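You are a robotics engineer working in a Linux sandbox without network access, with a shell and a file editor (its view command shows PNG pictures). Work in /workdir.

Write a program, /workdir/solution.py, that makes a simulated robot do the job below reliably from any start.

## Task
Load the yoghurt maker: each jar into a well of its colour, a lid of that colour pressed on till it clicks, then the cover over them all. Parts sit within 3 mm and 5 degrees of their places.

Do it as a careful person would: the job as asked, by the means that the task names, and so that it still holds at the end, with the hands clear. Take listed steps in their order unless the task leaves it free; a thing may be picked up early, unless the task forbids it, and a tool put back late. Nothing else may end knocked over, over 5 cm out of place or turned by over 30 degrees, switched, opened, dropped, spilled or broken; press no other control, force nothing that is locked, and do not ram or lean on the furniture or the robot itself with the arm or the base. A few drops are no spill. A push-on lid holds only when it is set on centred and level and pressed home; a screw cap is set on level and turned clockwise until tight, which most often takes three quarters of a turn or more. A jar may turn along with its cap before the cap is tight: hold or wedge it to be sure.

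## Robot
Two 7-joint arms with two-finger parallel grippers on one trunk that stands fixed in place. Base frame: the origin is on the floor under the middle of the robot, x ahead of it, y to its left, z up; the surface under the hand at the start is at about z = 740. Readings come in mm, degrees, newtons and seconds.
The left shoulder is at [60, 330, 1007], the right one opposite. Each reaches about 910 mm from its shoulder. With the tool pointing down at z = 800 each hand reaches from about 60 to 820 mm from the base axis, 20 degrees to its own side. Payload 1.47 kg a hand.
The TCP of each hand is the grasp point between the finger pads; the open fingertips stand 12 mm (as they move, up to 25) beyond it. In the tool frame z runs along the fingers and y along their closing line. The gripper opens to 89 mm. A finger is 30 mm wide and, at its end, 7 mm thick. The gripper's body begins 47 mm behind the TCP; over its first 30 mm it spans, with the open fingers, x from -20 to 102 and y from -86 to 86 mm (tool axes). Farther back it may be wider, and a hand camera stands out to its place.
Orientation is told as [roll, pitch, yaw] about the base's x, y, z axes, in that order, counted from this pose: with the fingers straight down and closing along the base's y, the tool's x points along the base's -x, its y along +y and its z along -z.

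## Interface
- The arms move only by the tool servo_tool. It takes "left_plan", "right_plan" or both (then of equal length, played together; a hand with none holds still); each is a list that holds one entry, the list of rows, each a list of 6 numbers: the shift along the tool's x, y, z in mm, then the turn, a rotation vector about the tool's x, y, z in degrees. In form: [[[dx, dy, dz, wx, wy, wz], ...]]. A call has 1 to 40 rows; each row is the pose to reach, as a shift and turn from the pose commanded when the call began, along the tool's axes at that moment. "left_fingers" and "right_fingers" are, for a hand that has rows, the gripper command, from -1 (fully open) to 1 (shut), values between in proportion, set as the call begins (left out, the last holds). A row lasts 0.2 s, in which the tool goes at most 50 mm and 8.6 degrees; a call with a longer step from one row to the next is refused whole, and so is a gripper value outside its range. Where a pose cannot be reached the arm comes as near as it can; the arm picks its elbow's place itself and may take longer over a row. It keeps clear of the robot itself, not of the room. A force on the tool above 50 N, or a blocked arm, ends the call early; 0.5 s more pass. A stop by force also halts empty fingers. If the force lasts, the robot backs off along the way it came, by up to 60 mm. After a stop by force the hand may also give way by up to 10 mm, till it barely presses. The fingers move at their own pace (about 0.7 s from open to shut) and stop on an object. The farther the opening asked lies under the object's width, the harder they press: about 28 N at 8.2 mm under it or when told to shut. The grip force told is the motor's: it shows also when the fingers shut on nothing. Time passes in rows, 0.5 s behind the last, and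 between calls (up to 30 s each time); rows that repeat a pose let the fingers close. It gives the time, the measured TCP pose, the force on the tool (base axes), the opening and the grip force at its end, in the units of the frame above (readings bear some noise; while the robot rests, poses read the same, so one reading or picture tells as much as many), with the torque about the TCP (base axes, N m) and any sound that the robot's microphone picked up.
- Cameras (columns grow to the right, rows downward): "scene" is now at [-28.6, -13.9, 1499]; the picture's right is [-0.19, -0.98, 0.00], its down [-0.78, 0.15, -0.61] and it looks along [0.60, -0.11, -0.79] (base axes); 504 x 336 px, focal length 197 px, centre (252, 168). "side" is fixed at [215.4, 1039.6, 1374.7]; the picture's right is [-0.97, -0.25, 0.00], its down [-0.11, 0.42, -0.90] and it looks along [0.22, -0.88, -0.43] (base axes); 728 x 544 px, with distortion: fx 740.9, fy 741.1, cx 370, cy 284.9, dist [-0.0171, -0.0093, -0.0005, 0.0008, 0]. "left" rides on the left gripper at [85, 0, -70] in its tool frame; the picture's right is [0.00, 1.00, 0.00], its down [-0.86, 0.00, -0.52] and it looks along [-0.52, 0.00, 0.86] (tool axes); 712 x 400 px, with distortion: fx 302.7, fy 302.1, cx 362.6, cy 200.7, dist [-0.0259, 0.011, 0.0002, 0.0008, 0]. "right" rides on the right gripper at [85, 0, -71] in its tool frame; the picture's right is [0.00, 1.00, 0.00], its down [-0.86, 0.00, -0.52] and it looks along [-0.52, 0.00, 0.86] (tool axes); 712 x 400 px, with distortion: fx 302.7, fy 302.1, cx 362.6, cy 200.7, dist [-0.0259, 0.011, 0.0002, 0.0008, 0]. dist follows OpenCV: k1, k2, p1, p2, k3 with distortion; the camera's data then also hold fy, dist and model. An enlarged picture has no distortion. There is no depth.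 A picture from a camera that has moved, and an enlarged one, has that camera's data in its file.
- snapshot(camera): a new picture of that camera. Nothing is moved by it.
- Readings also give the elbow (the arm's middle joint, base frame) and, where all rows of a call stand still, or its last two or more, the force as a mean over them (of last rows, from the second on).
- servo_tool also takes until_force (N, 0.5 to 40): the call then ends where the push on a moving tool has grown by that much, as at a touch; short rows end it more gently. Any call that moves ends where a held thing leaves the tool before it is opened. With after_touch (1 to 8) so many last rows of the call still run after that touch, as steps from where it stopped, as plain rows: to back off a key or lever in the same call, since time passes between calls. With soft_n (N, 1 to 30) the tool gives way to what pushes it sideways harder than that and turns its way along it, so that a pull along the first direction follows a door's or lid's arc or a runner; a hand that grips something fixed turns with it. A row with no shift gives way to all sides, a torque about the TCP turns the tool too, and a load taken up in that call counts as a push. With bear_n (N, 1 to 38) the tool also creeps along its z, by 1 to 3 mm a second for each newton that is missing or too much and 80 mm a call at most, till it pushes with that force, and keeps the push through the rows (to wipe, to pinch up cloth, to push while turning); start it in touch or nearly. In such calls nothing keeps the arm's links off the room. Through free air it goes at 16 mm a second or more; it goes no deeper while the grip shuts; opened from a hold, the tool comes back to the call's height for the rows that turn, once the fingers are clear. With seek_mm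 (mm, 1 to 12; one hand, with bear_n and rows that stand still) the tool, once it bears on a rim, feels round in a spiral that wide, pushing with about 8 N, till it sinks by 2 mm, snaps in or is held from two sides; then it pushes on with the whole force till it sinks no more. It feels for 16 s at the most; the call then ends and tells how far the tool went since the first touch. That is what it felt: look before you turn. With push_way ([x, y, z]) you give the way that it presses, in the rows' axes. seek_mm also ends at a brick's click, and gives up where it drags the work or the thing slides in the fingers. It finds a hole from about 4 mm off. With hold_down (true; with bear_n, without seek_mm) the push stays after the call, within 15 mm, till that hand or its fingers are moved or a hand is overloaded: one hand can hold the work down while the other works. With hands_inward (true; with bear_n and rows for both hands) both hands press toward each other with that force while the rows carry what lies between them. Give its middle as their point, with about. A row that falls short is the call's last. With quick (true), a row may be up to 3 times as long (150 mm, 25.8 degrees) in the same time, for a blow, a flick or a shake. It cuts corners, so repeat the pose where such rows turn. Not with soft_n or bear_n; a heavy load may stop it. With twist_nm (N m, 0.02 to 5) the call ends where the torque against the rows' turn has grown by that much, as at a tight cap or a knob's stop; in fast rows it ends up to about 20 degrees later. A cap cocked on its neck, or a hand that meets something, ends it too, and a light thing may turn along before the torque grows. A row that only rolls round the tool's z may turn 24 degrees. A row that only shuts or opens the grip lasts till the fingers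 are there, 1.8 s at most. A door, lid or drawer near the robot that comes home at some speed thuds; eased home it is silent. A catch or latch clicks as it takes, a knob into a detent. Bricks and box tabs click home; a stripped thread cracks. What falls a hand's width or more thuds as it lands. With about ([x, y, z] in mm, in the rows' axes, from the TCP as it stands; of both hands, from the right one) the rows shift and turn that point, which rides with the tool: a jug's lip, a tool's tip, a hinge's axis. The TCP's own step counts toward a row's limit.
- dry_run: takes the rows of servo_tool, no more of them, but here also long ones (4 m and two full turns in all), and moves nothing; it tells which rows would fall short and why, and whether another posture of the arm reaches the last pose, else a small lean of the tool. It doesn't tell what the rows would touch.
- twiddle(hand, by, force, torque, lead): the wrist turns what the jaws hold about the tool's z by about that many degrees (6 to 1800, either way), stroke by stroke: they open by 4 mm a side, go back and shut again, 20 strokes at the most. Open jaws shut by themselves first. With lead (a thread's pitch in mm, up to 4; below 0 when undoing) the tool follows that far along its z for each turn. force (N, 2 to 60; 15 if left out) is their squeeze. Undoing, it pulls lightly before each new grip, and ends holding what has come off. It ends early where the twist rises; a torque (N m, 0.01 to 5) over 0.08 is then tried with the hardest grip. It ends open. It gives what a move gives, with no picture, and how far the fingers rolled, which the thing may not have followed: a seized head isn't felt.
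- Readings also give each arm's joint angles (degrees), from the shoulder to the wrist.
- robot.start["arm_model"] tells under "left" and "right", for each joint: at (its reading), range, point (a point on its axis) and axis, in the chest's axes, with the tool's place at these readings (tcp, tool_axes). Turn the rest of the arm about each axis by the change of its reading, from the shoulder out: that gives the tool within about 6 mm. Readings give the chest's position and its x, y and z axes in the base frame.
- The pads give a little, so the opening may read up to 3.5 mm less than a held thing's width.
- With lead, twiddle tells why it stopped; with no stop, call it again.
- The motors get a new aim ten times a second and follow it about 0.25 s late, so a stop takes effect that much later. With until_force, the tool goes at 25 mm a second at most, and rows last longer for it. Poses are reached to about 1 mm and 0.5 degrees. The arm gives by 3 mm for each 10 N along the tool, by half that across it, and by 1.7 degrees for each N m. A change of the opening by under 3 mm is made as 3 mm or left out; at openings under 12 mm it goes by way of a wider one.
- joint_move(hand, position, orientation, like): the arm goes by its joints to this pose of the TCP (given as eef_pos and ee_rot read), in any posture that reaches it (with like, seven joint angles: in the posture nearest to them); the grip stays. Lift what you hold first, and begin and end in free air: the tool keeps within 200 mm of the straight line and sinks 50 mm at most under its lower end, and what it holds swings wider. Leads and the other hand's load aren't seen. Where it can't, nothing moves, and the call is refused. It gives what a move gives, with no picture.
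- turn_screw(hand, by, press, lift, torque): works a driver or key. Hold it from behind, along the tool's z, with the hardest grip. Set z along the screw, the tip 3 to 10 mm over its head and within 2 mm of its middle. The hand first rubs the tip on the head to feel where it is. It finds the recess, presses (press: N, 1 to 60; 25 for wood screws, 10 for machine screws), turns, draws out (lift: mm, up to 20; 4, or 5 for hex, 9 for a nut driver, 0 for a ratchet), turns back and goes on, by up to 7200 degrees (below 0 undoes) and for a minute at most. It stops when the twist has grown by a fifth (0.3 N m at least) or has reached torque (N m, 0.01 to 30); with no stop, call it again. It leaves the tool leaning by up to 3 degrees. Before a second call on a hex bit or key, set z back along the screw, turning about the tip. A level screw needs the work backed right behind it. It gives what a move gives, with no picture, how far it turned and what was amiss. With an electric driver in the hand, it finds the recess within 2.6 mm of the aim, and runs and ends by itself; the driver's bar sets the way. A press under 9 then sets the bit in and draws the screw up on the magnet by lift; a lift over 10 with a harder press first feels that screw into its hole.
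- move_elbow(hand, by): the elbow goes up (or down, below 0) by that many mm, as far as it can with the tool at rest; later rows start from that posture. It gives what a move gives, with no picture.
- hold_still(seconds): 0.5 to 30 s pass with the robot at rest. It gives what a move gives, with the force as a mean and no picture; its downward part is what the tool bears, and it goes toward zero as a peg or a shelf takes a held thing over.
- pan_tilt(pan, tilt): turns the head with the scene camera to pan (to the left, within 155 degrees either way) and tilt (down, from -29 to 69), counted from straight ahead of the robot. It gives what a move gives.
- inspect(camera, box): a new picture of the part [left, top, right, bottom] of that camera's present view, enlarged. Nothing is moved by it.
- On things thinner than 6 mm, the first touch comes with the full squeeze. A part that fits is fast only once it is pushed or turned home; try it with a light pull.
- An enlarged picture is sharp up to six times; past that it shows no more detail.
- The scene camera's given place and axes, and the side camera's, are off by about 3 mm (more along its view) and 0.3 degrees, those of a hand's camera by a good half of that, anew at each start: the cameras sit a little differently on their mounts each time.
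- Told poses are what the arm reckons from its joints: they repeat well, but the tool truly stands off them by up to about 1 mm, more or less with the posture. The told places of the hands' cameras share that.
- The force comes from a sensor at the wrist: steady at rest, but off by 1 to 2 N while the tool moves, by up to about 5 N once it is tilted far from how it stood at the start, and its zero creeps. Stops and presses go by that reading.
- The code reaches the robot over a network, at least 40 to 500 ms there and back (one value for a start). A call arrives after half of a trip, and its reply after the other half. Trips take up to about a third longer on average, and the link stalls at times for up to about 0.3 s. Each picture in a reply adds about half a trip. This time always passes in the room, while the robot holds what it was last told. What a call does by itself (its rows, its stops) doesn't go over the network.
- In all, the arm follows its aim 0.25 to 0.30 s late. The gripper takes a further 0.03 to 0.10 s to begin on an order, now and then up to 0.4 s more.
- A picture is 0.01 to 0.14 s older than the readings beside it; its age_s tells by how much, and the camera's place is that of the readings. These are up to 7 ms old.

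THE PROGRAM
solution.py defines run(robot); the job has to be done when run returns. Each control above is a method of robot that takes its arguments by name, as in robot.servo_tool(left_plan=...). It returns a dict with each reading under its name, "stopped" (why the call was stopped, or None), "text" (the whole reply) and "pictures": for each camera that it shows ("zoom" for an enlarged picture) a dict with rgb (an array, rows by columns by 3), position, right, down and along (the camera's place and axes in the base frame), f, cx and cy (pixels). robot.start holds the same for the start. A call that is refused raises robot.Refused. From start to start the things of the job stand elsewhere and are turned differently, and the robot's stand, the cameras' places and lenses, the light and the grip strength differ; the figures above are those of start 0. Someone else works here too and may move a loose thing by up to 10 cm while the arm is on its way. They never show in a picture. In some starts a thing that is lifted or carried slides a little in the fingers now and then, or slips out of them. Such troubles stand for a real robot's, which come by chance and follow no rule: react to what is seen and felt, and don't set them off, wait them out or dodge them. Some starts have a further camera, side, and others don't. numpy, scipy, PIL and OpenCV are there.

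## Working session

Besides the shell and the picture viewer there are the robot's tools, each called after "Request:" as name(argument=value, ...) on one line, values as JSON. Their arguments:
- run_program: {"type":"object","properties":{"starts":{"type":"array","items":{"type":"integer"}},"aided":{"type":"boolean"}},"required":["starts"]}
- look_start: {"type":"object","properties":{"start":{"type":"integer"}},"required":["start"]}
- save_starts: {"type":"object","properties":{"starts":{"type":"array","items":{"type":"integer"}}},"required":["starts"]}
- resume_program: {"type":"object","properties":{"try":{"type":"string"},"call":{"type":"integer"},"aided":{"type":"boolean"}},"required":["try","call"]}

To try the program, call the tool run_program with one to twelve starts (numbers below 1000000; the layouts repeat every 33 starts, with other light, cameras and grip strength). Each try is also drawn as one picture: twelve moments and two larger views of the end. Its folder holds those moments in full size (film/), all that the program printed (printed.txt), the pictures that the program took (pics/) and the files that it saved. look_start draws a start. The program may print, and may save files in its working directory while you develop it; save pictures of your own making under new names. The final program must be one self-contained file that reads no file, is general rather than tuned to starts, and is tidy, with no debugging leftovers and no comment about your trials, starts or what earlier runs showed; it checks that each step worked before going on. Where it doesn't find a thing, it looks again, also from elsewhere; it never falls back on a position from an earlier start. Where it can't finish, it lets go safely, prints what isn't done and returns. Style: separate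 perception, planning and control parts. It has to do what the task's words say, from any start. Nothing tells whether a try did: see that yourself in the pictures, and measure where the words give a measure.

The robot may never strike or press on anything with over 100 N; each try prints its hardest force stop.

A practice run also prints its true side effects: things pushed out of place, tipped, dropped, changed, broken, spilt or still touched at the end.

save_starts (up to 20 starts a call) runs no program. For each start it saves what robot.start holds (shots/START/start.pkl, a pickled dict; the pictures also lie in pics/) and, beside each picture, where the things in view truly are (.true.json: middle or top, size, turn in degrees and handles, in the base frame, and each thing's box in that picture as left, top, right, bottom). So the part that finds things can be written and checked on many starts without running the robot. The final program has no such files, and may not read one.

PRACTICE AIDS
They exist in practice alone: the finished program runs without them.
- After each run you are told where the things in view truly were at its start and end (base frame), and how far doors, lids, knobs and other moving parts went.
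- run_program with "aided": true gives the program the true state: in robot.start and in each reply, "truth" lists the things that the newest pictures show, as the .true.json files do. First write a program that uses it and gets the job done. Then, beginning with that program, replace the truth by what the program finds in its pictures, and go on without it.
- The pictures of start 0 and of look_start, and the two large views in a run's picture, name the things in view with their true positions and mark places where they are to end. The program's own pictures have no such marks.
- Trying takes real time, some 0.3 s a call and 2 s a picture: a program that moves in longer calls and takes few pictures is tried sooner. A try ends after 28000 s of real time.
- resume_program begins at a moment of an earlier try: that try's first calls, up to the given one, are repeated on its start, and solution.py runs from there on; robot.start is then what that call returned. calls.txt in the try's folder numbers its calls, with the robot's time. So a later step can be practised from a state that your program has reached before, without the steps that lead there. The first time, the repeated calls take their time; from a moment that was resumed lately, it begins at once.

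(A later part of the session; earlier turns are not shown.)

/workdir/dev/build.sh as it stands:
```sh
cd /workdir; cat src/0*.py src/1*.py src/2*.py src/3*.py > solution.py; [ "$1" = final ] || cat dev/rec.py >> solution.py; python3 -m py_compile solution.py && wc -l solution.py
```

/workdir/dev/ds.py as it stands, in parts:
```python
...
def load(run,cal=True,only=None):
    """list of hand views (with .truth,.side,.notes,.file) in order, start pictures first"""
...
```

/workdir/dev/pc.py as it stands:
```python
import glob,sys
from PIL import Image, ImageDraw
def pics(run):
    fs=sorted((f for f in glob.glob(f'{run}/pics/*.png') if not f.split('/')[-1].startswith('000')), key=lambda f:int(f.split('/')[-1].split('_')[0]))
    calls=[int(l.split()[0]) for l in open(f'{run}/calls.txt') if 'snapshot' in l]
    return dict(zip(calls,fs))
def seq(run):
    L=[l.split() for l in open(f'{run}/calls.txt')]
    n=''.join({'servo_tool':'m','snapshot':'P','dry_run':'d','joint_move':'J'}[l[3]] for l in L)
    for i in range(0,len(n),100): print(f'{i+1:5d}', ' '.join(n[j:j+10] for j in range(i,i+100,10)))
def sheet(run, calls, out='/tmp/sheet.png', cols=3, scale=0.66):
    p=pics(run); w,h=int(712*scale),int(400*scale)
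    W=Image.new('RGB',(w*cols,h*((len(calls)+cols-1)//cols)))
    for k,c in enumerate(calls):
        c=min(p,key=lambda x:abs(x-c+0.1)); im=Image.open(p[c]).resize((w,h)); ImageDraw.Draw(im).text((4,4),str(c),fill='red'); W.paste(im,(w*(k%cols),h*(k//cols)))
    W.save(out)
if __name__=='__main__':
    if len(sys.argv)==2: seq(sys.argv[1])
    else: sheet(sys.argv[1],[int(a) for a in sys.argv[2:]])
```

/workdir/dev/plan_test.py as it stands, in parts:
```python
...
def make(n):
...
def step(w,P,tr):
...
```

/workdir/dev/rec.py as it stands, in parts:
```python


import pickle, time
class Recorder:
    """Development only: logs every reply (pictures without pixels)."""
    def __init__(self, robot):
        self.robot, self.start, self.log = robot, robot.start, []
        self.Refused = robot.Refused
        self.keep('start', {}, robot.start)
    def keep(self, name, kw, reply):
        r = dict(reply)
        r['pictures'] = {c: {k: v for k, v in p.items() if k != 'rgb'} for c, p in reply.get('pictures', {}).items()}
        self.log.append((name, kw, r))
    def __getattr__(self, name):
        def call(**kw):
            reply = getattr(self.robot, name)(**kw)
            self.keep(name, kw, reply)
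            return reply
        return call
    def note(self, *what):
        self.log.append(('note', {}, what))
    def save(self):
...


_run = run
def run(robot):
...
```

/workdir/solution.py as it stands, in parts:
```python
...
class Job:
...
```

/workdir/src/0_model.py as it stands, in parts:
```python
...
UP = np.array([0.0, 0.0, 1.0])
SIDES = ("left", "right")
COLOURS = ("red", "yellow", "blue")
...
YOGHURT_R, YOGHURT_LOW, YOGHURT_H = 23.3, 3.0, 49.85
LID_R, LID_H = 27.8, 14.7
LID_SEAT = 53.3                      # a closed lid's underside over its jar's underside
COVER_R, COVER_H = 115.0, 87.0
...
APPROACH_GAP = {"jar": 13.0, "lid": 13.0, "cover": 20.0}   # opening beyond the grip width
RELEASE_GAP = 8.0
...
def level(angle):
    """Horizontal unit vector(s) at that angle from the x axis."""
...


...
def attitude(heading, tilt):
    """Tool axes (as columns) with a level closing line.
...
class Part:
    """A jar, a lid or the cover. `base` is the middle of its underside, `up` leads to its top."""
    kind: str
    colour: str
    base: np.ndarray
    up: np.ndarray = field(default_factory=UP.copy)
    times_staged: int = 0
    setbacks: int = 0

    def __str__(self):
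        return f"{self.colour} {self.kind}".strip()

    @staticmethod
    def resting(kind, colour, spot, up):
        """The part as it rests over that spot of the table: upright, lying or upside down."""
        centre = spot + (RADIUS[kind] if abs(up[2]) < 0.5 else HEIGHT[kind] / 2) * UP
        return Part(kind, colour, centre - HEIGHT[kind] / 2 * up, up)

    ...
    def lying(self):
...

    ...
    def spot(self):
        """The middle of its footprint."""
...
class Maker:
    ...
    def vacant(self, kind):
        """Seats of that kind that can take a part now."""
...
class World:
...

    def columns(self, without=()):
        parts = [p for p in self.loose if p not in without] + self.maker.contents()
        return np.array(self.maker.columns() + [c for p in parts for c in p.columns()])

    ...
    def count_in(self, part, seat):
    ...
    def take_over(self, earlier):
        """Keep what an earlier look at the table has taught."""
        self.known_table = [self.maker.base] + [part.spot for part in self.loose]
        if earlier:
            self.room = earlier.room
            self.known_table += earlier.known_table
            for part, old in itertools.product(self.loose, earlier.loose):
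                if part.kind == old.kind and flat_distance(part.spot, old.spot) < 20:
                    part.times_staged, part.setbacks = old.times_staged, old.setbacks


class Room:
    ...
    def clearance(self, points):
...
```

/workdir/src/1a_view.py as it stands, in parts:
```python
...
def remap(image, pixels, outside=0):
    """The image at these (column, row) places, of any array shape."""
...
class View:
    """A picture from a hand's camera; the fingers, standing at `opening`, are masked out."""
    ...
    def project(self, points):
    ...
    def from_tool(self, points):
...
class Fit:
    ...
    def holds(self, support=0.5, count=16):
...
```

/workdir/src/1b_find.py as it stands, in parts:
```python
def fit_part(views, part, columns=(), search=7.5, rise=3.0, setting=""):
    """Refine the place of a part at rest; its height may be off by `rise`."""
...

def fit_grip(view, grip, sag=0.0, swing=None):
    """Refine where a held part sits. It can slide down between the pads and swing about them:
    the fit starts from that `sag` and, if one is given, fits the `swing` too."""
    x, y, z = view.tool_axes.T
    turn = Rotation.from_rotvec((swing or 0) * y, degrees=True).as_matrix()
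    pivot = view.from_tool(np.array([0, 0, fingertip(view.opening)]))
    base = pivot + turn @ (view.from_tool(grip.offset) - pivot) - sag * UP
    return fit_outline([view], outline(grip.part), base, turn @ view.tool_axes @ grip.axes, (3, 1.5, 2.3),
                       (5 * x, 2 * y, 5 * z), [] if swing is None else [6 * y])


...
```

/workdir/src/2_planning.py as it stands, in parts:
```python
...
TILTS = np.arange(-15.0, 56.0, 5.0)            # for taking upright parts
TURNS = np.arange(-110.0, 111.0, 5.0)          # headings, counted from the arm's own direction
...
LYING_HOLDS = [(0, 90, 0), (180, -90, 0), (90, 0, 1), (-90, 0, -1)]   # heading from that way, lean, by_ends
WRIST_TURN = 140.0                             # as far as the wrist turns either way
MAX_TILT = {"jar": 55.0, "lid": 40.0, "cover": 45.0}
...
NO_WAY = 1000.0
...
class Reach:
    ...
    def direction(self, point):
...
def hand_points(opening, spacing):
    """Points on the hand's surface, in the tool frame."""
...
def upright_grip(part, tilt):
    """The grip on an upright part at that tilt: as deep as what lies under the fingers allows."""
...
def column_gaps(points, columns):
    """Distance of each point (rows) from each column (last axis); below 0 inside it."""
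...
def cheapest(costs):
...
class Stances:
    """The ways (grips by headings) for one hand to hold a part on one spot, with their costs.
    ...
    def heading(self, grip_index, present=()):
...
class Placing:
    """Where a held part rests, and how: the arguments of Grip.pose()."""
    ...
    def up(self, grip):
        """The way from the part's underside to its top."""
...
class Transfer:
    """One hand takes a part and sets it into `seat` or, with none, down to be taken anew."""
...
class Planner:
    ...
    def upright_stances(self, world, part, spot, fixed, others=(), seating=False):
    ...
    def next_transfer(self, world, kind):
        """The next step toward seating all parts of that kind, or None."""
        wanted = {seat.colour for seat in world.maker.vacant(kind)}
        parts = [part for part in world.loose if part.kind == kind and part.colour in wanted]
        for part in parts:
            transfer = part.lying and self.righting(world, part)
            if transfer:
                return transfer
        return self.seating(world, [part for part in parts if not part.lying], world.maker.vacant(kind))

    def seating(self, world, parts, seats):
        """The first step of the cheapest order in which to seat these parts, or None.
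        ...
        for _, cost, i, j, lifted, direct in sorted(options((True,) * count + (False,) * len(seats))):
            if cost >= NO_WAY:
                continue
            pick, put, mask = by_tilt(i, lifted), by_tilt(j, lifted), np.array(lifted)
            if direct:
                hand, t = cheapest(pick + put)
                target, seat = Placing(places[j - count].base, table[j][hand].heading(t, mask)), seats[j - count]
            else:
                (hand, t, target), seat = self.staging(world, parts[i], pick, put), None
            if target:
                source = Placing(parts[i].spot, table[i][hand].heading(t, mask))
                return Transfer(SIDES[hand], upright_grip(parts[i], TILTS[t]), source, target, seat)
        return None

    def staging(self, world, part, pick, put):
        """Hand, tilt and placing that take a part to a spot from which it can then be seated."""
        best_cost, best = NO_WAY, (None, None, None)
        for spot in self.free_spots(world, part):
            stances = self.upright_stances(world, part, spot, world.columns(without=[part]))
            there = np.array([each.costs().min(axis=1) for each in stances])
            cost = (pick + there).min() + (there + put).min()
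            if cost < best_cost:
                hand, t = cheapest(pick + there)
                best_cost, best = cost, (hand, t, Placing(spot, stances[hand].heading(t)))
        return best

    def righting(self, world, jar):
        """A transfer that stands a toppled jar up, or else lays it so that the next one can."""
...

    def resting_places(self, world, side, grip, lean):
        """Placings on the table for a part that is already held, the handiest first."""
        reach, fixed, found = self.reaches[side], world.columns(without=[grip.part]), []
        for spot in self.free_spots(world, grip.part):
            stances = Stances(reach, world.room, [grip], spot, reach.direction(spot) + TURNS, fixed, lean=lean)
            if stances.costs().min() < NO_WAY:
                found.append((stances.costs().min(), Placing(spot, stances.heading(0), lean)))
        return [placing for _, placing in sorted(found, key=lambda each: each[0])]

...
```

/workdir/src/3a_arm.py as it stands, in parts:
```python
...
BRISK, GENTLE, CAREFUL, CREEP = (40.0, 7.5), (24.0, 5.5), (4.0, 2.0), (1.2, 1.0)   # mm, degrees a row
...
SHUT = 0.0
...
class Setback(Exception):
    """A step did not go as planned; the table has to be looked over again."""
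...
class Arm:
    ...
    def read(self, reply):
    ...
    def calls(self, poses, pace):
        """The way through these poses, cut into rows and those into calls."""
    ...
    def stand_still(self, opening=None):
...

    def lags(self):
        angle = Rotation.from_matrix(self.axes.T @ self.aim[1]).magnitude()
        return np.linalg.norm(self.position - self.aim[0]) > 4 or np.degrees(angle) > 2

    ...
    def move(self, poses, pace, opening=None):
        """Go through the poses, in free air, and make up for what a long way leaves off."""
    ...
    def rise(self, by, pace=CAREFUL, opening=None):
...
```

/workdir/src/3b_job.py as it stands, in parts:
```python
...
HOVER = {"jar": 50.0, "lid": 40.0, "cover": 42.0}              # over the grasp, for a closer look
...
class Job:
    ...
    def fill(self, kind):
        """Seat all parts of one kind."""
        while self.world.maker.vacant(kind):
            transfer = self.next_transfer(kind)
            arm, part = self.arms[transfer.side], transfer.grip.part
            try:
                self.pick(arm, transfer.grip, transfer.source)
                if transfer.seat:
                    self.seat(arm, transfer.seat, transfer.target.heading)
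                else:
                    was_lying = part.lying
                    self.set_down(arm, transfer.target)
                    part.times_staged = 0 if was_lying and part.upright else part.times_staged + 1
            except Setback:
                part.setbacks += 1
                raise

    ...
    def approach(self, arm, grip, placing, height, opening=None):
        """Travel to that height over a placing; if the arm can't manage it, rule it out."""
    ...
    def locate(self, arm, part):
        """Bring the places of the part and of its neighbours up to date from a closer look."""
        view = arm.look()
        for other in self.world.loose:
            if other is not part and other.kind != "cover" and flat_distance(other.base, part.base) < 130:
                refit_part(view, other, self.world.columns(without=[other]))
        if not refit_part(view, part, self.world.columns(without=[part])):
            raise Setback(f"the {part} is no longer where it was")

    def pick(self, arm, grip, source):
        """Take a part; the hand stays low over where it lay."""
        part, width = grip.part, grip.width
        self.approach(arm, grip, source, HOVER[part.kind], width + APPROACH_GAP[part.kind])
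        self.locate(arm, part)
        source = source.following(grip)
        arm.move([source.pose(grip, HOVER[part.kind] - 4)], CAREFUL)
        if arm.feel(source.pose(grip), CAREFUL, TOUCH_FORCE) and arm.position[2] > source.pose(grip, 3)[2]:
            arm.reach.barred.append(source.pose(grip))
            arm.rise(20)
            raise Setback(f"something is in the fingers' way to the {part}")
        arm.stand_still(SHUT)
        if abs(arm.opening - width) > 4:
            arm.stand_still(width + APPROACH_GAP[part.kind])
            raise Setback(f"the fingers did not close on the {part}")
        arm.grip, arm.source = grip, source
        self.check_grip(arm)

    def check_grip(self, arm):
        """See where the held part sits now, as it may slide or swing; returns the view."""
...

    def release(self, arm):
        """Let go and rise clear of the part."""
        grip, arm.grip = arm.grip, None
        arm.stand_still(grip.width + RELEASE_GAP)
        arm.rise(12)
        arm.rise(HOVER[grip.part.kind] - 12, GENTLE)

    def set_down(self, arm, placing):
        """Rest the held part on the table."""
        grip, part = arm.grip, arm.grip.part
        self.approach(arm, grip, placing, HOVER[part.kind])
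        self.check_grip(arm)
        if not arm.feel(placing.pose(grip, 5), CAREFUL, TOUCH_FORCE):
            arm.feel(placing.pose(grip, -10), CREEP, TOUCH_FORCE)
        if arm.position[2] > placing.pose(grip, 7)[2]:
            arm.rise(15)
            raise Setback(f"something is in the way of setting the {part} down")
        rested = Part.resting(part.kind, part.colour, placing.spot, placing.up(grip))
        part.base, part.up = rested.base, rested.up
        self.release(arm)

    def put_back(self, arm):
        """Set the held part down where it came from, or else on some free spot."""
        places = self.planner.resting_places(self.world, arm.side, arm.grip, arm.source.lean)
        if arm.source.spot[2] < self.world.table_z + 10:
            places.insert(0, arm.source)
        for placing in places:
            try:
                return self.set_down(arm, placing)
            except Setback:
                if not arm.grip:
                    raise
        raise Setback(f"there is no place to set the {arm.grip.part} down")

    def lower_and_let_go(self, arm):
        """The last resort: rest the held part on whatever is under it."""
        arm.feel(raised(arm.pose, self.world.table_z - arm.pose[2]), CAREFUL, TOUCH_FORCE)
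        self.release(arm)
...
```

```bash
cd /workdir; cat dev/right_test.py | head -50; cat dev/ds.py | head -60; python3 dev/pc.py runs/027_start142 | sed -n 7,16p
```

```text
import sys
sys.path.insert(0,'/workdir/dev')
from plan_test import *
def why(w,P,p):
    fixed=w.columns(without=[p]); out=[]
    free=Room((0,0),50.,np.zeros((3,3)),740.); far=np.array([[0,0,1,0,1.]])
    for name,room,cols in(('reach',free,far),('room',w.room,far),('things',free,fixed),('both',w.room,fixed)):
        c=min(Stances(r,room,[middle_grip(p,t+lean,e) for t in HAND_TILTS],p.spot,[bearing(p.up)+turn],cols,lean=lean).costs().min() for r in P.reaches.values() for turn,lean,e in LYING_HOLDS)
        if c>=NO_WAY: return name
    return 'onward'
for n in map(int,sys.argv[2:]):
  out=[]
  for k in range(3):
    rng=np.random.default_rng([int(sys.argv[1]),n,k])
    w,P=make(n); jars=[p for p in w.loose if p.kind=='jar']; rng.shuffle(jars); gone=rng.integers(0,7)
    for p in jars[1:1+gone]: w.count_in(p,[s for s in w.maker.vacant('jar') if s.colour==p.colour][0])
    p=jars[0]; a=rng.uniform(0,360); d=level(rng.uniform(0,360)); far=rng.uniform(40,130)
    q=None
    for s in np.arange(0,far,3):      # rolls till it meets something
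        t=Part.resting('jar',p.colour,p.spot+s*d,level(a))
        ends=np.array([t.spot+e*level(a) for e in (-10,0,10)])
        ok=column_gaps(ends,w.columns(without=[p])).min()>28 and w.room.clearance(ends+26*UP).min()>28
        if ok: q=t
        elif q: break
    if not q: continue
    p.base,p.up=q.base,q.up; g=column_gaps(q.spot,np.array(w.maker.columns())).min(); out.append(f'[{p.spot[0]:.0f},{p.spot[1]:.0f} a{a:.0f} g{g:.0f}]')
    while p.lying:
        tr=P.righting(w,p)
        others=[q for q in w.loose if q.kind=='jar' and q is not p]
        if tr is None and others:
            for q in others: w.count_in(q,[s for s in w.maker.vacant('jar') if s.colour==q.colour][0])
            out.append('o'); continue
        if tr is None: out.append('STUCK:'+why(w,P,p)); break
        out.append(step(w,P,tr))
  print(n,' '.join(out),flush=True)
"""dataset loading for development"""
import glob,pickle,os,sys,time,json
os.chdir('/workdir')
def note(*a,**k): pass
for f in sorted(glob.glob('src/[012]*.py')): exec(compile(open(f).read(),f,'exec'))
np.set_printoptions(precision=2,suppress=True,linewidth=190)
COL={'blueberry':'blue','maple':'yellow','strawberry':'red'}
def rot(rpy): return Rotation.from_euler('xyz',rpy,degrees=True).as_matrix()@np.diag([-1.,1,-1])
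def kind_of(t):
    k=t['name'].split(); return k[-1],('' if k[-1] in('cover','maker') else COL.get(k[0],k[0]))
def load(run,cal=True,only=None):
    """list of hand views (with .truth,.side,.notes,.file) in order, start pictures first"""
    L=pickle.load(open(run+'/log.pkl','rb')); files=sorted((f for f in glob.glob(run+'/pics/*.png') if '/000_' not in f),key=lambda f:int(f.split('/')[-1].split('_')[0]))
    raw=[]; last=L[0][2]; notes=[]
    cams={s:Camera(last['pictures'][s],np.array(last[s+'_eef_pos']),rot(last[s+'_ee_rot'])) for s in SIDES}
    def mk(side,pic,f,r):
        raw.append((side,dict(pic,rgb=cv2.imread(f)[:,:,::-1] if not only or len(raw)<13 or only(int(f.split('/')[-1].split('_')[0])) else np.zeros((2,2,3))),f,r.get('truth'),list(notes),last[side+'_opening'])); notes.clear()
    for s in SIDES: mk(s,last['pictures'][s],f'{run}/pics/000_{s}.png',last)
    i=0
    for n,k,r in L[1:]:
        if n=='note': notes.append(r); continue
        if 'left_eef_pos' in r: last=r
        if n in('snapshot','inspect'):
            if k['camera'] in SIDES and n=='snapshot': mk(k['camera'],r['pictures'][k['camera']],files[i],r)
            i+=1
    if cal:
        for s in SIDES: cams[s].calibrate([r[1] for r in raw if r[0]==s and r[5]>88][:4])
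    out=[]
    for side,pic,f,truth,notes,o in raw:
        v=View(pic,cams[side],o); v.side,v.file,v.truth,v.notes,v.pic,v.camera=side,f,truth,notes,pic,cams[side]; out.append(v)
    return out
def truth0(run):
    from g4 import truth
    n=int(run.split('start')[1])%33; os.chdir('dev'); T=truth(n); os.chdir('..'); return T
def draw(v,E,box=None,sc=2,ok=None,im=None):
    l,t,r,b=box or (0,0,712,400)
    if im is None: im=cv2.resize(v.rgb[t:b,l:r,::-1].astype(np.uint8),None,fx=sc,fy=sc,interpolation=cv2.INTER_CUBIC)
    for e in E:
        P=e.points if hasattr(e,'points') else e
        for u in (v.project(P)+.5-[l,t])*sc-.5: cv2.circle(im,(int(round(u[0])),int(round(u[1]))),1,(0,255,0),-1)
    return im
sys.path.insert(0,'/workdir/dev')
def tpart(t):
    k,c=kind_of(t); ce=np.array(t['centre'],float); h={'jar':32,'lid':7.3,'cover':56}[k]
    return Part(k,c,ce-[0,0,h])
def num(v): return int(v.file.split('/')[-1].split('_')[0])
def tmaker(v,m0):
    m=[t for t in v.truth if kind_of(t)[0]=='maker']
    if not m: return None
    base=np.array(m[0]['centre'],float); base[2]=740
    mk=Maker(base,m0.yaw,m0.colours)
    for t in v.truth:
        k,c=kind_of(t)
        if k in('jar','lid','cover'):
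            p=tpart(t)
            for s in mk.seats[k]:
                if np.linalg.norm(mk.place(s)-p.base)<4: s.filled=True
    return mk
_cache={}
def loaded(run):
  601 mPmPmPmPmm PmPmPmPmPm mPmPmPmPmP mPmmPmPmPm PmPmmPmPmP mPmPmPmmPm PmPmPmPmdd dmPmmmPdmm PmmPmPmPmP mPmPmPmPmP
  701 mPmPmPmPmP mPmPmdmmPm mmmmmmPmPm PmPmPmPmmP mPmPmPmPmm PmPmPmPmPm PmmPmPmPmP mPmmPmPmPm PmPmPmmPmP mPmPmPmddd
  801 mPmmmPdmmP mmPmPmPmPm PmPmPmPmPm PmPmPmPmPm PmPmPmdmmP mmmmmmmPmP mPmPmPmPmm PmPmPmPmPm mPmPmPmPmP mPmmPmPmPm
  901 PmPmmPmPmP mPmPmPmmPm PmPmPmPmdd dmPmmmPdmm PmmPmPmPmP mPmPmPmPmP mPmPmPmmPm PmPmPmPmPm PmdmmPmmmm mmmPmPmPmP
 1001 mPmPmmPmPm PmPmPmmPmP mPmPmPmPmm PmPmPmPmPm JmPmPmPmPm PmPmmPmPmP mPmPmdddmP mmmPdmmPmm PmPmPmPmmP mPmPmPmPmP
 1101 mPmPmPmPmP mPmPmPmPmP mPmdmmPmmm mmmmPmPmPm PmPmPmmPmP mPmPmPmmPm PmPmPmPmPm mPmPmPmPmP mmPmPmPmPm PmPmmPmPmP
 1201 mPmPmdddmP mmmPdmmPmm PmPmPmPmPm PmPmPmPmPm PmPmPmPmPm PmPmPmPmPm PmPmPmdmmP mmmmmmmPmP mPmPmPmPmJ mPmPmPmPmP
 1301 mmPmPmPmPm PmPmmPmPmP mPmPmmPmPm PmPmPmPmmP mPmPmPmPmd ddmPmmmPdm mPmmPmPmPm PmPmPmPmPm PmPmPmPmPm mPmPmPmPmP
 1401 mPmPmPmPmP mmPmdmmPmm mmmm       
```

```bash
cd /workdir; python3 - <<'E'
import sys; sys.path.insert(0,'dev')
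from pc import *
import re
run='runs/027_start142'
L=[l.split() for l in open(f'{run}/calls.txt')]
n=''.join({'servo_tool':'m','snapshot':'P','dry_run':'d','joint_move':'J'}[l[3]] for l in L)
c=[m.end() for m in re.finditer('dddm+P',n)]
print(c)
p=pics(run); W=Image.new('RGB',(1400,700))
for k,cc in enumerate(c[-9:-1]):
    W.paste(Image.open(p[cc]).crop((275,120,450,295)).resize((350,350),Image.LANCZOS),(350*(k%4),350*(k//4)))
W.save('/tmp/sheet.png')
E
```

```text
[33, 56, 79, 102, 124, 147, 170, 193, 224, 255, 287, 325, 410, 442, 528, 673, 802, 933, 1070, 1210, 1354]
```

View /tmp/sheet.png

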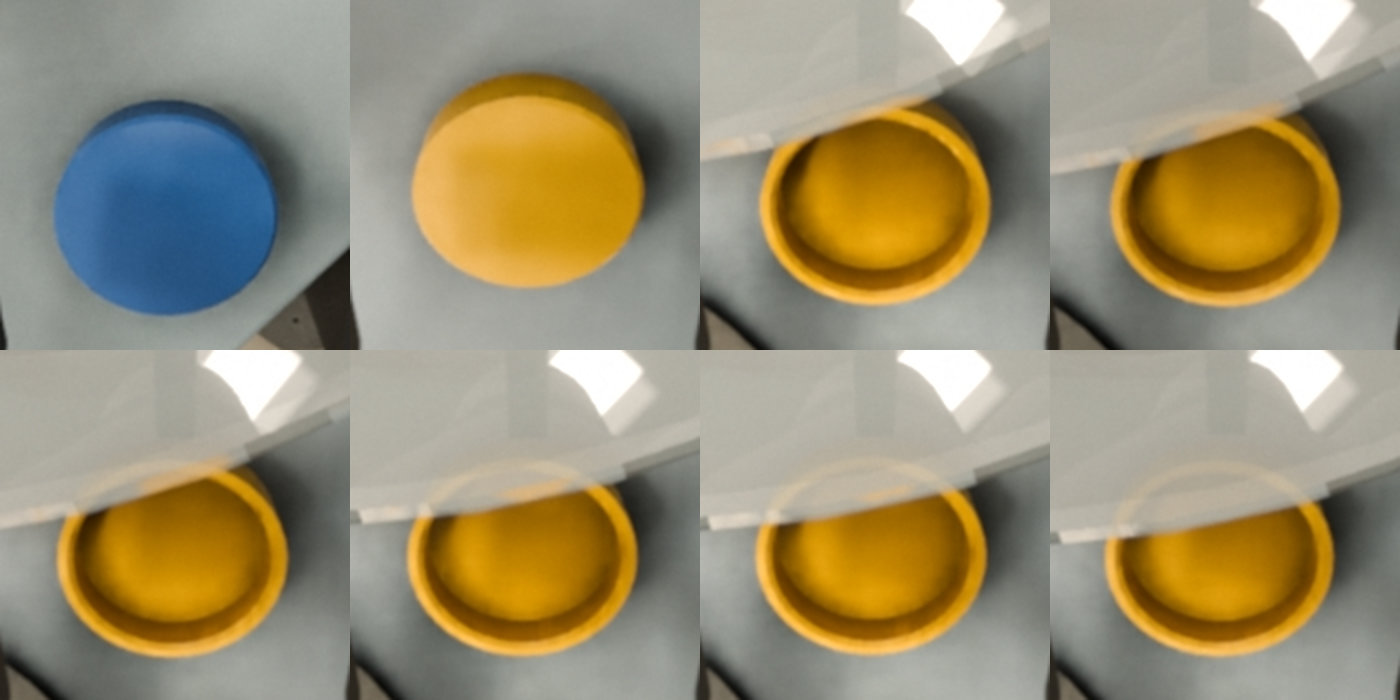

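```bash
cd /workdir; cat runs/027_start142/pics/$(ls runs/027_start142/pics | grep json | tail -1) | tr -d ' \n' | head -c 700; echo; cat > dev/inv.py <<'E'
import sys,re
sys.path.insert(0,'/workdir/dev')
from ds import *
from pc import pics
class Cam0:
    place=np.array([85,0,-70.5]); shift=np.zeros(3)
    turn=Rotation.from_matrix([[0,1,0],[-0.857,0,-0.515],[-0.515,0,0.857]]).as_matrix()
def view_of(f,opening):
    p=json.load(open(f[:-3]+'json')); p={k:(np.array(v) if isinstance(v,list) else v) for k,v in p.items()}
    p['rgb']=cv2.imread(f)[:,:,::-1]
    return View(p,Cam0,opening)
def closelooks(run):
    L=[l.split() for l in open(f'{run}/calls.txt')]
    n=''.join({'servo_tool':'m','snapshot':'P','dry_run':'d','joint_move':'J'}[l[3]] for l in L)
    p=pics(run)
    for m in re.finditer('dd+m+P',n):
        v=view_of(p[m.end()],68.6); x,y,z=v.tool_axes.T
        tilt=np.degrees(np.arctan2(x[2],-z[2])); lid=Part('lid','red',np.zeros(3))
        base=v.from_tool(upright_grip(lid,tilt).offset)-40*UP
        if abs(base[2]-740)>3.5: continue
        best=None
        for c in COLOURS:
            lid=Part('lid',c,base.copy()); fit=fit_part([v],lid)
            if best is None or fit.support>best[0].support: best=fit,lid
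        fit,lid=best
        if fit.holds(0.5,20):
            lid.base=fit.origin; yield m.end(),v,lid,tilt,fit
if __name__=='__main__':
    out=[]
    for run in sys.argv[1:]:
        for c,v,lid,tilt,fit in closelooks(run):
            ring=level(np.arange(0,360,10.))
            prof=np.array([remap(v.rgb,v.project(lid.base+LID_H*UP+r*ring)).sum(axis=-1) for r in np.arange(18,28.1,0.5)])
            out.append((run,c,lid.colour,tilt,fit.support,prof))
    pickle.dump(out,open('dev/inv.pkl','wb')); print(len(out))
E
python3 dev/inv.py runs/02[04567]_* runs/019_*; python3 - <<'E'
import pickle,numpy as np
np.set_printoptions(precision=2,suppress=True,linewidth=200)
D=pickle.load(open('/workdir/dev/inv.pkl','rb')); R=np.arange(18,28.1,.5)
inv=[d for d in D if '142' in d[0] and d[1]>500]; up=[d for d in D if not('142' in d[0] and d[1]>500)]
print(R)
for d in inv: print(d[1], np.median(d[5]/d[5][16],axis=1))
for a,b in((21,25.5),(22,25.5),(21.5,25),(22,26)):
    f=lambda d: np.median(d[5][int((a-18)*2)]/d[5][int((b-18)*2)])
    print(a,b,np.array([f(d) for d in inv]), np.percentile([f(d) for d in up],[0,1,50,99,100]),len(up))
E
```

```text
{"position":[635.2,-422.3,845.7],"right":[-0.7563,-0.6543,0.0014],"down":[-0.5877,0.6802,0.4381],"along":[-0.2876,0.3305,-0.8989],"f":302.7,"cx":362.6,"cy":200.7,"fy":302.1,"dist":[-0.0259,0.011,0.0002,0.0008,0],"model":"radial","age_s":0.024}
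394
[18.  18.5 19.  19.5 20.  20.5 21.  21.5 22.  22.5 23.  23.5 24.  24.5 25.  25.5 26.  26.5 27.  27.5 28. ]
528 [0.51 0.48 0.47 0.46 0.46 0.46 0.47 0.46 0.49 0.51 0.55 0.61 0.69 0.78 0.9  0.96 1.   1.02 1.01 0.97 0.87]
673 [0.48 0.46 0.44 0.44 0.44 0.45 0.46 0.48 0.52 0.56 0.63 0.74 0.8  0.85 0.92 0.97 1.   1.01 1.01 0.95 0.88]
802 [0.47 0.45 0.44 0.44 0.45 0.47 0.45 0.46 0.51 0.55 0.62 0.71 0.8  0.87 0.91 0.96 1.   1.02 1.02 0.98 0.9 ]
933 [0.57 0.53 0.49 0.47 0.46 0.46 0.48 0.5  0.51 0.55 0.64 0.72 0.81 0.87 0.92 0.96 1.   1.02 1.01 0.98 0.93]
1070 [0.54 0.52 0.5  0.48 0.47 0.48 0.48 0.5  0.51 0.56 0.64 0.73 0.83 0.89 0.93 0.97 1.   1.02 1.01 1.   0.95]
1210 [0.56 0.52 0.49 0.47 0.48 0.48 0.5  0.51 0.52 0.56 0.64 0.75 0.84 0.91 0.95 0.97 1.   1.01 1.01 0.99 0.95]
1354 [0.59 0.55 0.51 0.49 0.48 0.49 0.51 0.52 0.54 0.59 0.67 0.78 0.87 0.91 0.93 0.98 1.   1.01 1.   0.99 0.94]
21 25.5 [0.48 0.47 0.47 0.49 0.51 0.5  0.51] [0.94 0.95 0.99 1.02 1.03] 387
22 25.5 [0.5  0.53 0.53 0.53 0.51 0.52 0.56] [0.96 0.96 0.99 1.02 1.03] 387
21.5 25 [0.52 0.53 0.51 0.55 0.55 0.54 0.55] [0.96 0.96 0.99 1.02 1.02] 387
22 26 [0.49 0.52 0.51 0.51 0.51 0.52 0.54] [0.91 0.94 0.99 1.03 1.05] 387
```

```bash
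cd /workdir; cat dev/plan_test.py; cat > /tmp/t.py <<'E'
import sys
sys.path.insert(0,'/workdir/dev')
from plan_test import *
lid=Part('lid','red',np.zeros(3))
for t in (-35,-30,-25,50,55,60,65):
    g=upright_grip(lid,t); out=[]
    for lean in (0,90 if t>0 else -90):
        pose=g.pose(np.zeros(3),np.array(0.),lean)
        for o in (55.6,68.6):
            P=hand_points(o,4)@attitude(*pose[3:]).T+pose[:3]; loc=hand_points(o,4)
            out.append(f'{P[loc[:,2]>-20,2].min():.1f}/{P[loc[:,2]<=-20,2].min():.1f}')
    print(t,g.offset,out)
E
python3 /tmp/t.py
```

```text
import sys,time,pickle,json
exec(open('/workdir/src/0_model.py').read()); exec(open('/workdir/src/2_planning.py').read())
sys.path.insert(0,'/workdir/dev')
import os; os.chdir('/workdir/dev')
from g4 import truth
COL={'blueberry':'blue','maple':'yellow','strawberry':'red'}
TB=pickle.load(open('table.pkl','rb'))
def fake_room(xe,ye):
    cell=5.; corner=(200,-750); X,Y=np.mgrid[200:1150:cell,-750:600:cell]; H=np.zeros_like(X)
    H[(X>xe+268)&(Y>ye+3)]=905
    card=(X>xe+410)&(X<xe+640)&(Y>ye-450)&(Y<ye-20); H[card]=740+(X[card]-xe-410)*1.2
    return Room(corner,cell,H,740.)
def make(n):
    T=truth(n); s=pickle.load(open(f'../shots/{n}/start.pkl','rb'))
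    M=[t for t in T if t['name']=='yoghurt maker'][0]
    maker=Maker([*M['centre'][:2],740],M['yaw']+270,['blue','red','yellow','blue','yellow','red','yellow'])
    loose=[]
    for t in T:
        k=t['name'].split(); 
        if k[-1]=='maker': continue
        loose.append(Part(k[-1],'' if k[-1]=='cover' else COL.get(k[0],k[0]),np.array([*t['centre'][:2],740.])))
    xe,ye=TB[n]; xe=30+50*round((xe-30)/50); ye=40+50*round((ye-40)/50)
    w=World(maker,loose,fake_room(xe,ye),[p.base.copy() for p in loose]+[maker.base])
    return w,Planner({h:Reach(s['arm_model'][h],np.array(s['chest position'])) for h in SIDES})
def step(w,P,tr):
    g=tr.grip; p=g.part
    r=next(P.routes(w,tr.side,tr.source.pose(g),tr.target.pose(g,50),g.width,g),None)
    out=f"{tr.side[0]}{g.tilt-tr.source.lean:.0f}({tr.source.heading:.0f},{tr.target.heading:.0f})>{tr.seat.well if tr.seat else 'E' if g.by_ends else 'L' if tr.target.lean else 'S'}"+('' if r else 'NOROUTE')
    if tr.seat: w.count_in(p,tr.seat)
    else:
        was=p.lying
        q=Part.resting(p.kind,p.colour,tr.target.spot,tr.target.up(g)); p.base,p.up=q.base,q.up
        p.times_staged=0 if was and p.upright else p.times_staged+1
    return out
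if __name__=='__main__':
  mode=sys.argv[1]; rng=np.random.default_rng(1)
  for n in map(int,sys.argv[2:]):
    w,P=make(n); t0=time.time(); out=[]
    if mode=='all':
      for kind in ('jar','lid','cover'):
        while w.maker.vacant(kind):
            tr=P.next_transfer(w,kind)
            if tr is None: out.append('STUCK '+str([p.base[:2] for p in w.loose if p.kind==kind])); break
            out.append(step(w,P,tr))
        out.append('|')
    else:
      for k in range(4):
        w,P=make(n); jars=[p for p in w.loose if p.kind=='jar']; rng.shuffle(jars); gone=rng.integers(0,6)
        for p in jars[1:1+gone]: w.count_in(p,[s for s in w.maker.vacant('jar') if s.colour==p.colour][0])
        p=jars[0]; a=rng.uniform(0,360)
        for _ in range(50):
            q=Part.resting('jar',p.colour,p.spot+rng.uniform(10,40)*level(rng.uniform(0,360)),level(a))
            if column_gaps(q.spot,w.columns(without=[p])).min()>33: break
        p.base,p.up=q.base,q.up; out.append(f'[{p.spot[0]:.0f},{p.spot[1]:.0f} a{a:.0f} n{7-gone}]')
        while p.lying:
            tr=P.righting(w,p)
            if tr is None: out.append('STUCK'); break
            out.append(step(w,P,tr))
    print(n,w.maker.base[:2],f'{time.time()-t0:.0f}s',' '.join(out),flush=True)
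-35 [10.94  0.   26.23] ['0.6/24.0', '3.0/24.0', '8.1/30.8', '9.7/32.2']
-30 [ 9.44  0.   26.52] ['0.7/33.9', '3.2/33.9', '7.9/22.9', '9.3/22.9']
-25 [ 7.85  0.   26.63] ['0.9/38.2', '3.5/40.8', '8.0/13.7', '9.2/13.7']
50 [-13.3    0.    26.16] ['0.6/26.3', '2.4/28.1', '12.2/25.5', '14.4/25.5']
55 [-14.08   0.    25.97] ['0.6/23.3', '2.3/24.7', '13.9/37.2', '16.2/37.2']
60 [-14.86   0.    25.67] ['0.7/15.7', '2.2/15.7', '15.7/48.8', '18.1/48.8']
65 [-15.62   0.    25.26] ['0.9/6.6', '2.1/6.6', '17.5/54.9', '20.1/57.5']
```

```bash
cd /workdir; rm -rf dev/src_v4; cp -r src dev/src_v4; cat > dev/sub.py <<'E'
def sub(path, pairs):
    s = open(path).read()
    for a, b in pairs:
        assert s.count(a) == 1, (path, a, s.count(a))
        s = s.replace(a, b)
    open(path, 'w').write(s)
E
python3 - <<'E'
import sys; sys.path.insert(0,'dev')
from sub import sub
sub('src/0_model.py', [
 ('LID_R, LID_H = 27.8, 14.7\n', 'LID_R, LID_H, HOLLOW_R = 27.8, 14.7, 23.5\n'),
 ('''    """A jar, a lid or the cover. `base` is the middle of its underside, `up` leads to its top."""
''', '''    """A jar, a lid or the cover. `base` is the middle of its underside, `up` leads to its top.
    A lid has the same outer shape either way up, so an `upturned` one is told by that flag alone."""
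'''),
 ('''    times_staged: int = 0
''', '''    upturned: bool = False
    times_staged: int = 0
'''),
 ('upright, lying or upside down."""', 'upright or lying."""'),
 ('''                    part.times_staged, part.setbacks = old.times_staged, old.setbacks
''', '''                    part.upturned, part.times_staged, part.setbacks = old.upturned, old.times_staged, old.setbacks
'''),
])
sub('src/1b_find.py', [
 ('''def fit_grip(view, grip, sag=0.0, swing=None):
''', '''def shows_hollow(view, lid):
    """Whether a lid seen from close by is upturned: its hollow is darker than the rim round it."""
    ring = level(np.arange(0, 360, 10.0))
    inside, rim = (remap(view.rgb, view.project(lid.base + LID_H * UP + radius * ring)).sum(axis=1) + 1
                   for radius in (HOLLOW_R - 2, (HOLLOW_R + LID_R) / 2))
    return bool(np.median(inside / rim) < 0.8)


def fit_grip(view, grip, sag=0.0, swing=None):
'''),
])
sub('src/2_planning.py', [
 ('''WRIST_TURN = 140.0 ''', '''SWING_TILTS = (55.0, 60.0)                     # from which the hand can swing a quarter turn over a lid
WRIST_TURN = 140.0 '''),
 ('''            transfer = part.lying and self.righting(world, part)
            if transfer:
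                return transfer
        return self.seating(world, [part for part in parts if not part.lying], world.maker.vacant(kind))
''', '''            transfer = part.lying and self.righting(world, part) or part.upturned and self.turning_over(world, part)
            if transfer:
                return transfer
        ready = [part for part in parts if not part.lying and not part.upturned]
        return self.seating(world, ready, world.maker.vacant(kind))
'''),
 ('''                (hand, t, target), seat = self.staging(world, parts[i], pick, put), None
''', '''                hand, t, target = self.staging(world, parts[i], pick, lambda _, there: (there + put).min())
                seat = None
'''),
 ('''    def staging(self, world, part, pick, put):
        """Hand, tilt and placing that take a part to a spot from which it can then be seated."""
''', '''    def staging(self, world, part, pick, onward):
        """Hand, tilt and placing that take a part to a spot from which it is easier to go on.

        `pick` holds the costs of taking it, by hand and tilt; onward(spot, such costs there) is
        the cost of what follows.
        """
'''),
 ('''            cost = (pick + there).min() + (there + put).min()
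''', '''            cost = (pick + there).min() + onward(spot, there)
'''),
 ('''    def resting_places(self, world, side, grip, lean):
''', '''    def turning_over(self, world, lid):
        """A transfer that stands an upturned lid on its edge, or else takes it where that can be done."""
        transfer = self.swing(world, lid, lid.spot)[1] if world.on_table(lid.spot) else None
        if transfer:
            return transfer
        stances = self.upright_stances(world, lid, lid.spot, world.columns(without=[lid]))
        pick = np.array([each.costs().min(axis=1) for each in stances])
        hand, t, target = self.staging(world, lid, pick, lambda spot, _: self.swing(world, lid, spot)[0])
        if not target:
            return None
        return Transfer(SIDES[hand], upright_grip(lid, TILTS[t]), Placing(lid.spot, stances[hand].heading(t)), target)

    def swing(self, world, lid, spot):
        """The cost of turning a lid over on that spot in two quarter turns, and the first of them."""
        fixed, best_cost, best = world.columns(without=[lid]), NO_WAY, None
        first, second = ([upright_grip(lid, tilt - back) for tilt in SWING_TILTS] for back in (0, 90))
        for side, reach in self.reaches.items():
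            headings = reach.direction(spot) + TURNS
            costs = sum(Stances(reach, world.room, grips, spot, headings, fixed, lean=lean).costs()
                        for grips, lean in ((first, 0), (first, 90), (second, -90), (second, 0)))
            if costs.min() < best_cost:
                grip, way = cheapest(costs)
                flat, on_edge = (Placing(spot, headings[way], lean) for lean in (0, 90))
                best_cost, best = costs.min(), Transfer(side, first[grip], flat, on_edge)
        return best_cost, best

    def resting_places(self, world, side, grip, lean):
'''),
])
sub('src/0_model.py', [
 ('''    def columns(self, without=()):
''', '''    def on_table(self, spot):
        return spot[2] < self.table_z + 10

    def columns(self, without=()):
'''),
])
sub('src/3b_job.py', [
 ('''                    self.seat(arm, transfer.seat, transfer.target.heading)
                else:
''', '''                    self.seat(arm, transfer.seat, transfer.target.heading)
                elif part.upturned and transfer.target.lean:
                    self.turn_over(arm, transfer.target)
                else:
'''),
 ('''            raise Setback(f"the {part} is no longer where it was")
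''', '''            raise Setback(f"the {part} is no longer where it was")
        if part.kind == "lid" and shows_hollow(view, part) != part.upturned:
            part.upturned = not part.upturned
            raise Setback(f"the {part} lies the other way up")
'''),
 ('''        part, width = grip.part, grip.width
        self.approach(arm, grip, source, HOVER[part.kind], width + APPROACH_GAP[part.kind])
''', '''        part = grip.part
        self.approach(arm, grip, source, HOVER[part.kind], grip.width + APPROACH_GAP[part.kind])
'''),
 ('''        arm.stand_still(SHUT)
        if abs(arm.opening - width) > 4:
            arm.stand_still(width + APPROACH_GAP[part.kind])
            raise Setback(f"the fingers did not close on the {part}")
        arm.grip, arm.source = grip, source
        self.check_grip(arm)
''', '''        self.take_hold(arm, grip, source)

    def take_hold(self, arm, grip, source):
        """Shut the fingers on the part between them."""
        arm.stand_still(SHUT)
        if abs(arm.opening - grip.width) > 4:
            arm.stand_still(grip.width + APPROACH_GAP[grip.part.kind])
            raise Setback(f"the fingers did not close on the {grip.part}")
        arm.grip, arm.source = grip, source
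        self.check_grip(arm)
'''),
 ('''    def release(self, arm):
        """Let go and rise clear of the part."""
        grip, arm.grip = arm.grip, None
        arm.stand_still(grip.width + RELEASE_GAP)
        arm.rise(12)
        arm.rise(HOVER[grip.part.kind] - 12, GENTLE)

    def set_down(self, arm, placing):
        """Rest the held part on the table."""
''', '''    def release(self, arm):
        """Let go and rise clear of the part."""
        kind = arm.grip.part.kind
        arm.let_go()
        arm.rise(12)
        arm.rise(HOVER[kind] - 12, GENTLE)

    def touch_down(self, arm, placing):
        """Bring the held part to rest on the table, without letting go."""
'''),
 ('''            raise Setback(f"something is in the way of setting the {part} down")
        rested = Part.resting(part.kind, part.colour, placing.spot, placing.up(grip))
        part.base, part.up = rested.base, rested.up
        self.release(arm)
''', '''            raise Setback(f"something is in the way of setting the {part} down")

    def set_down(self, arm, placing):
        """Leave the held part on the table."""
        grip, part = arm.grip, arm.grip.part
        self.touch_down(arm, placing)
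        rested = Part.resting(part.kind, part.colour, placing.spot, placing.up(grip))
        part.base, part.up = rested.base, rested.up
        self.release(arm)

    def turn_over(self, arm, on_edge):
        """Stand the held lid on its edge, swing the open fingers back round it, and lay it down from there."""
        lid, flat = arm.grip.part, Placing(on_edge.spot, on_edge.heading)
        anew = upright_grip(lid, arm.pose[4] - 90)
        self.touch_down(arm, on_edge)
        arm.let_go()
        arm.move([anew.pose(flat.spot, flat.heading, -90)], GENTLE)
        self.take_hold(arm, anew, flat)
        lid.upturned = False
        self.set_down(arm, flat)
'''),
 ('''        if arm.source.spot[2] < self.world.table_z + 10:
''', '''        if self.world.on_table(arm.source.spot):
'''),
])
sub('src/3a_arm.py', [
 ('''    def lags(self):
''', '''    def let_go(self):
        """Open the fingers just clear of what they hold."""
        grip, self.grip = self.grip, None
        self.stand_still(grip.width + RELEASE_GAP)

    def lags(self):
'''),
])
E
sh dev/build.sh final; awk 'length>118' solution.py
cat > dev/flip_test.py <<'E'
import sys
sys.path.insert(0,'/workdir/dev')
from plan_test import *
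for n in map(int,sys.argv[2:]):
  out=[]; t0=time.time()
  for k in range(3):
    rng=np.random.default_rng([int(sys.argv[1]),n,k])
    w,P=make(n)
    for p in [p for p in w.loose if p.kind=='jar']: w.count_in(p,[s for s in w.maker.vacant('jar') if s.colour==p.colour][0])
    lids=[p for p in w.loose if p.kind=='lid']; rng.shuffle(lids); gone=rng.integers(0,7)
    for p in lids[1:1+gone]: w.count_in(p,[s for s in w.maker.vacant('lid') if s.colour==p.colour][0])
    p=lids[0]
    for _ in range(50):
        q=p.spot+rng.uniform(0,120)*level(rng.uniform(-100,100))
        if column_gaps(q,w.columns(without=[p])).min()>29 and w.room.clearance((q+10*UP)[None]).min()>29: p.base=q; break
    p.upturned=True; out.append(f'[{p.spot[0]:.0f},{p.spot[1]:.0f} left{7-gone}]')
    for _ in range(3):
        tr=P.turning_over(w,p)
        if tr is None: out.append('STUCK'); break
        c=P.swing(w,p,p.spot)[0]
        out.append(step(w,P,tr)+(f' c{c:.0f}' if tr.target.lean else f'@{p.spot[0]:.0f},{p.spot[1]:.0f}'))
        if tr.target.lean: break
  print(n,f'{time.time()-t0:.0f}s',' '.join(out),flush=True)
E
python3 dev/flip_test.py 1 $(seq 0 15)
```

```text
1858 solution.py
0 21s [496,-15 left1] l15(-28,-38)>S@449,30 l60(-3,-3)>L c30 [405,-56 left3] l60(-108,-108)>L c32 [414,-198 left5] l5(-36,-30)>S@459,100 l60(-65,-65)>L c30
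1 15s [453,-292 left6] r60(41,41)>L c30 [545,-315 left7] r5(2,46)>S@524,158 l60(-55,-55)>L c30 [488,-16 left6] l15(-39,-15)>S@514,208 l60(-50,-50)>L c30
2 2s [443,-40 left6] l60(-9,-9)>L c30 [458,-402 left5] r60(25,25)>L c30 [480,-495 left7] r55(-61,-61)>L c35
3 2s [422,19 left7] l60(-76,-76)>L c30 [482,108 left7] l60(-63,-63)>L c30 [405,-439 left1] r60(-53,-53)>L c30
4 7s [425,-13 left4] r0(21,56)>S@401,183 l60(-58,-58)>L c30 [460,-323 left5] r60(36,36)>L c30 [443,273 left2] l60(-43,-43)>L c30
5 14s [553,-376 left2] r60(65,65)>L c33 [573,-388 left1] r0(14,26)>S@549,-89 r60(61,61)>L c30 [580,-299 left5] r0(-2,24)>S@549,-109 r60(59,59)>L c30
6 11s [503,-34 left1] r60(69,69)>L c33 [595,-235 left1] r10(20,35)>S@500,-23 r60(70,70)>L c30 [515,-196 left5] r60(-49,-49)>L c32
7 11s [569,-111 left5] l15(-21,-38)>S@518,-22 r60(-1,-1)>L c30 [644,114 left7] l60(-80,-80)>L c41 [533,-393 left6] r5(-8,41)>S@508,58 l60(4,4)>L c30
8 11s [485,-227 left5] r20(14,40)>S@526,62 l60(-65,-65)>L c30 [534,-30 left6] l60(18,18)>L c37 [452,115 left7] l60(-64,-64)>L c30
9 12s [566,38 left5] l60(20,20)>L c31 [513,-284 left6] r60(-74,-74)>L c35 [607,9 left4] r0(77,38)>S@512,18 l60(0,0)>L c30
10 13s [442,7 left5] l60(25,25)>L c32 [473,-259 left3] r20(5,36)>S@440,-54 l60(-80,-80)>L c30 [508,-422 left6] r55(88,88)>L c40
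11 8s [501,-418 left3] r60(-51,-51)>L c31 [551,-568 left3] r60(-76,-76)>L c31 [594,-581 left7] r5(-10,39)>S@571,81 l60(-66,-66)>L c31
12 4s [537,79 left3] l60(7,7)>L c30 [500,107 left5] l60(-92,-92)>L c32 [496,-148 left1] r60(88,88)>L c38
13 18s [570,-13 left5] l60(-114,-114)>L c49 [632,-419 left4] r0(-34,39)>S@536,59 l60(-65,-65)>L c30 [646,-409 left4] r5(-8,39)>S@536,59 l60(-65,-65)>L c30
14 20s [483,-3 left3] r0(13,43)>S@445,33 l60(-3,-3)>L c30 [729,253 left2] l0(-42,-28)>S@495,103 l60(7,7)>L c30 [521,69 left4] l60(16,16)>L c31
15 8s [586,-58 left7] l5(-26,-28)>S@522,83 l60(7,7)>L c30 [497,-272 left6] r60(-67,-67)>L c34 [501,-245 left1] r60(-69,-69)>L c37
```

```bash
cd /workdir; cat > dev/exp_flip.py <<'E'


# ---- development experiment: turn a lid upside down first ----
_fill, _turn, _hollow, _check = Job.fill, Job.turn_over, shows_hollow, Job.check_grip
STATE = {"turns": 0}
class Done(BaseException): pass
def fill(self, kind):
    global shows_hollow
    if kind == "lid" and "lid" not in STATE:
        lids = [p for p in self.world.loose if p.kind == "lid"]
        STATE["lid"] = lids[int(self.world.maker.base[0] + self.world.maker.base[1]) % len(lids)]
        STATE["lid"].upturned = True
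        shows_hollow = lambda view, part: part.upturned
    _fill(self, kind)
def turn_over(self, arm, on_edge):
    global shows_hollow
    lid = arm.grip.part
    print("turn", arm.side, lid, on_edge.spot.round(), round(on_edge.heading), "call", len(arm.robot.log))
    STATE["log"] = True
    _turn(self, arm, on_edge)
    STATE["log"] = False
    STATE["turns"] += 1
    shows_hollow = _hollow
    for p in self.world.loose:
        p.setbacks = 0 if p is lid else 20
def check_grip(self, arm):
    before = arm.grip.offset.copy(), arm.grip.tilt
    view = _check(self, arm)
    if STATE.get("log"):
        print("  grip", (arm.grip.offset - before[0]).round(1), round(before[1], 1), round(arm.grip.tilt, 1), round(arm.opening, 1))
    return view
_press = Job.press_home
def press_home(self, arm, lid):
    _press(self, arm, lid)
    if STATE["turns"] >= 2 and lid is STATE.get("last", lid):
        print("seated", lid); raise Done
_turn2 = turn_over
def turn_over2(self, arm, on_edge):
    STATE["last"] = arm.grip.part
    _turn2(self, arm, on_edge)
Job.fill, Job.turn_over, Job.check_grip, Job.press_home = fill, turn_over2, check_grip, press_home
_run2 = run
def run(robot):
    try: _run2(robot)
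    except Done: pass
E
sh dev/build.sh; cat dev/exp_flip.py >> solution.py; python3 -m py_compile solution.py
```

```text
1890 solution.py
```

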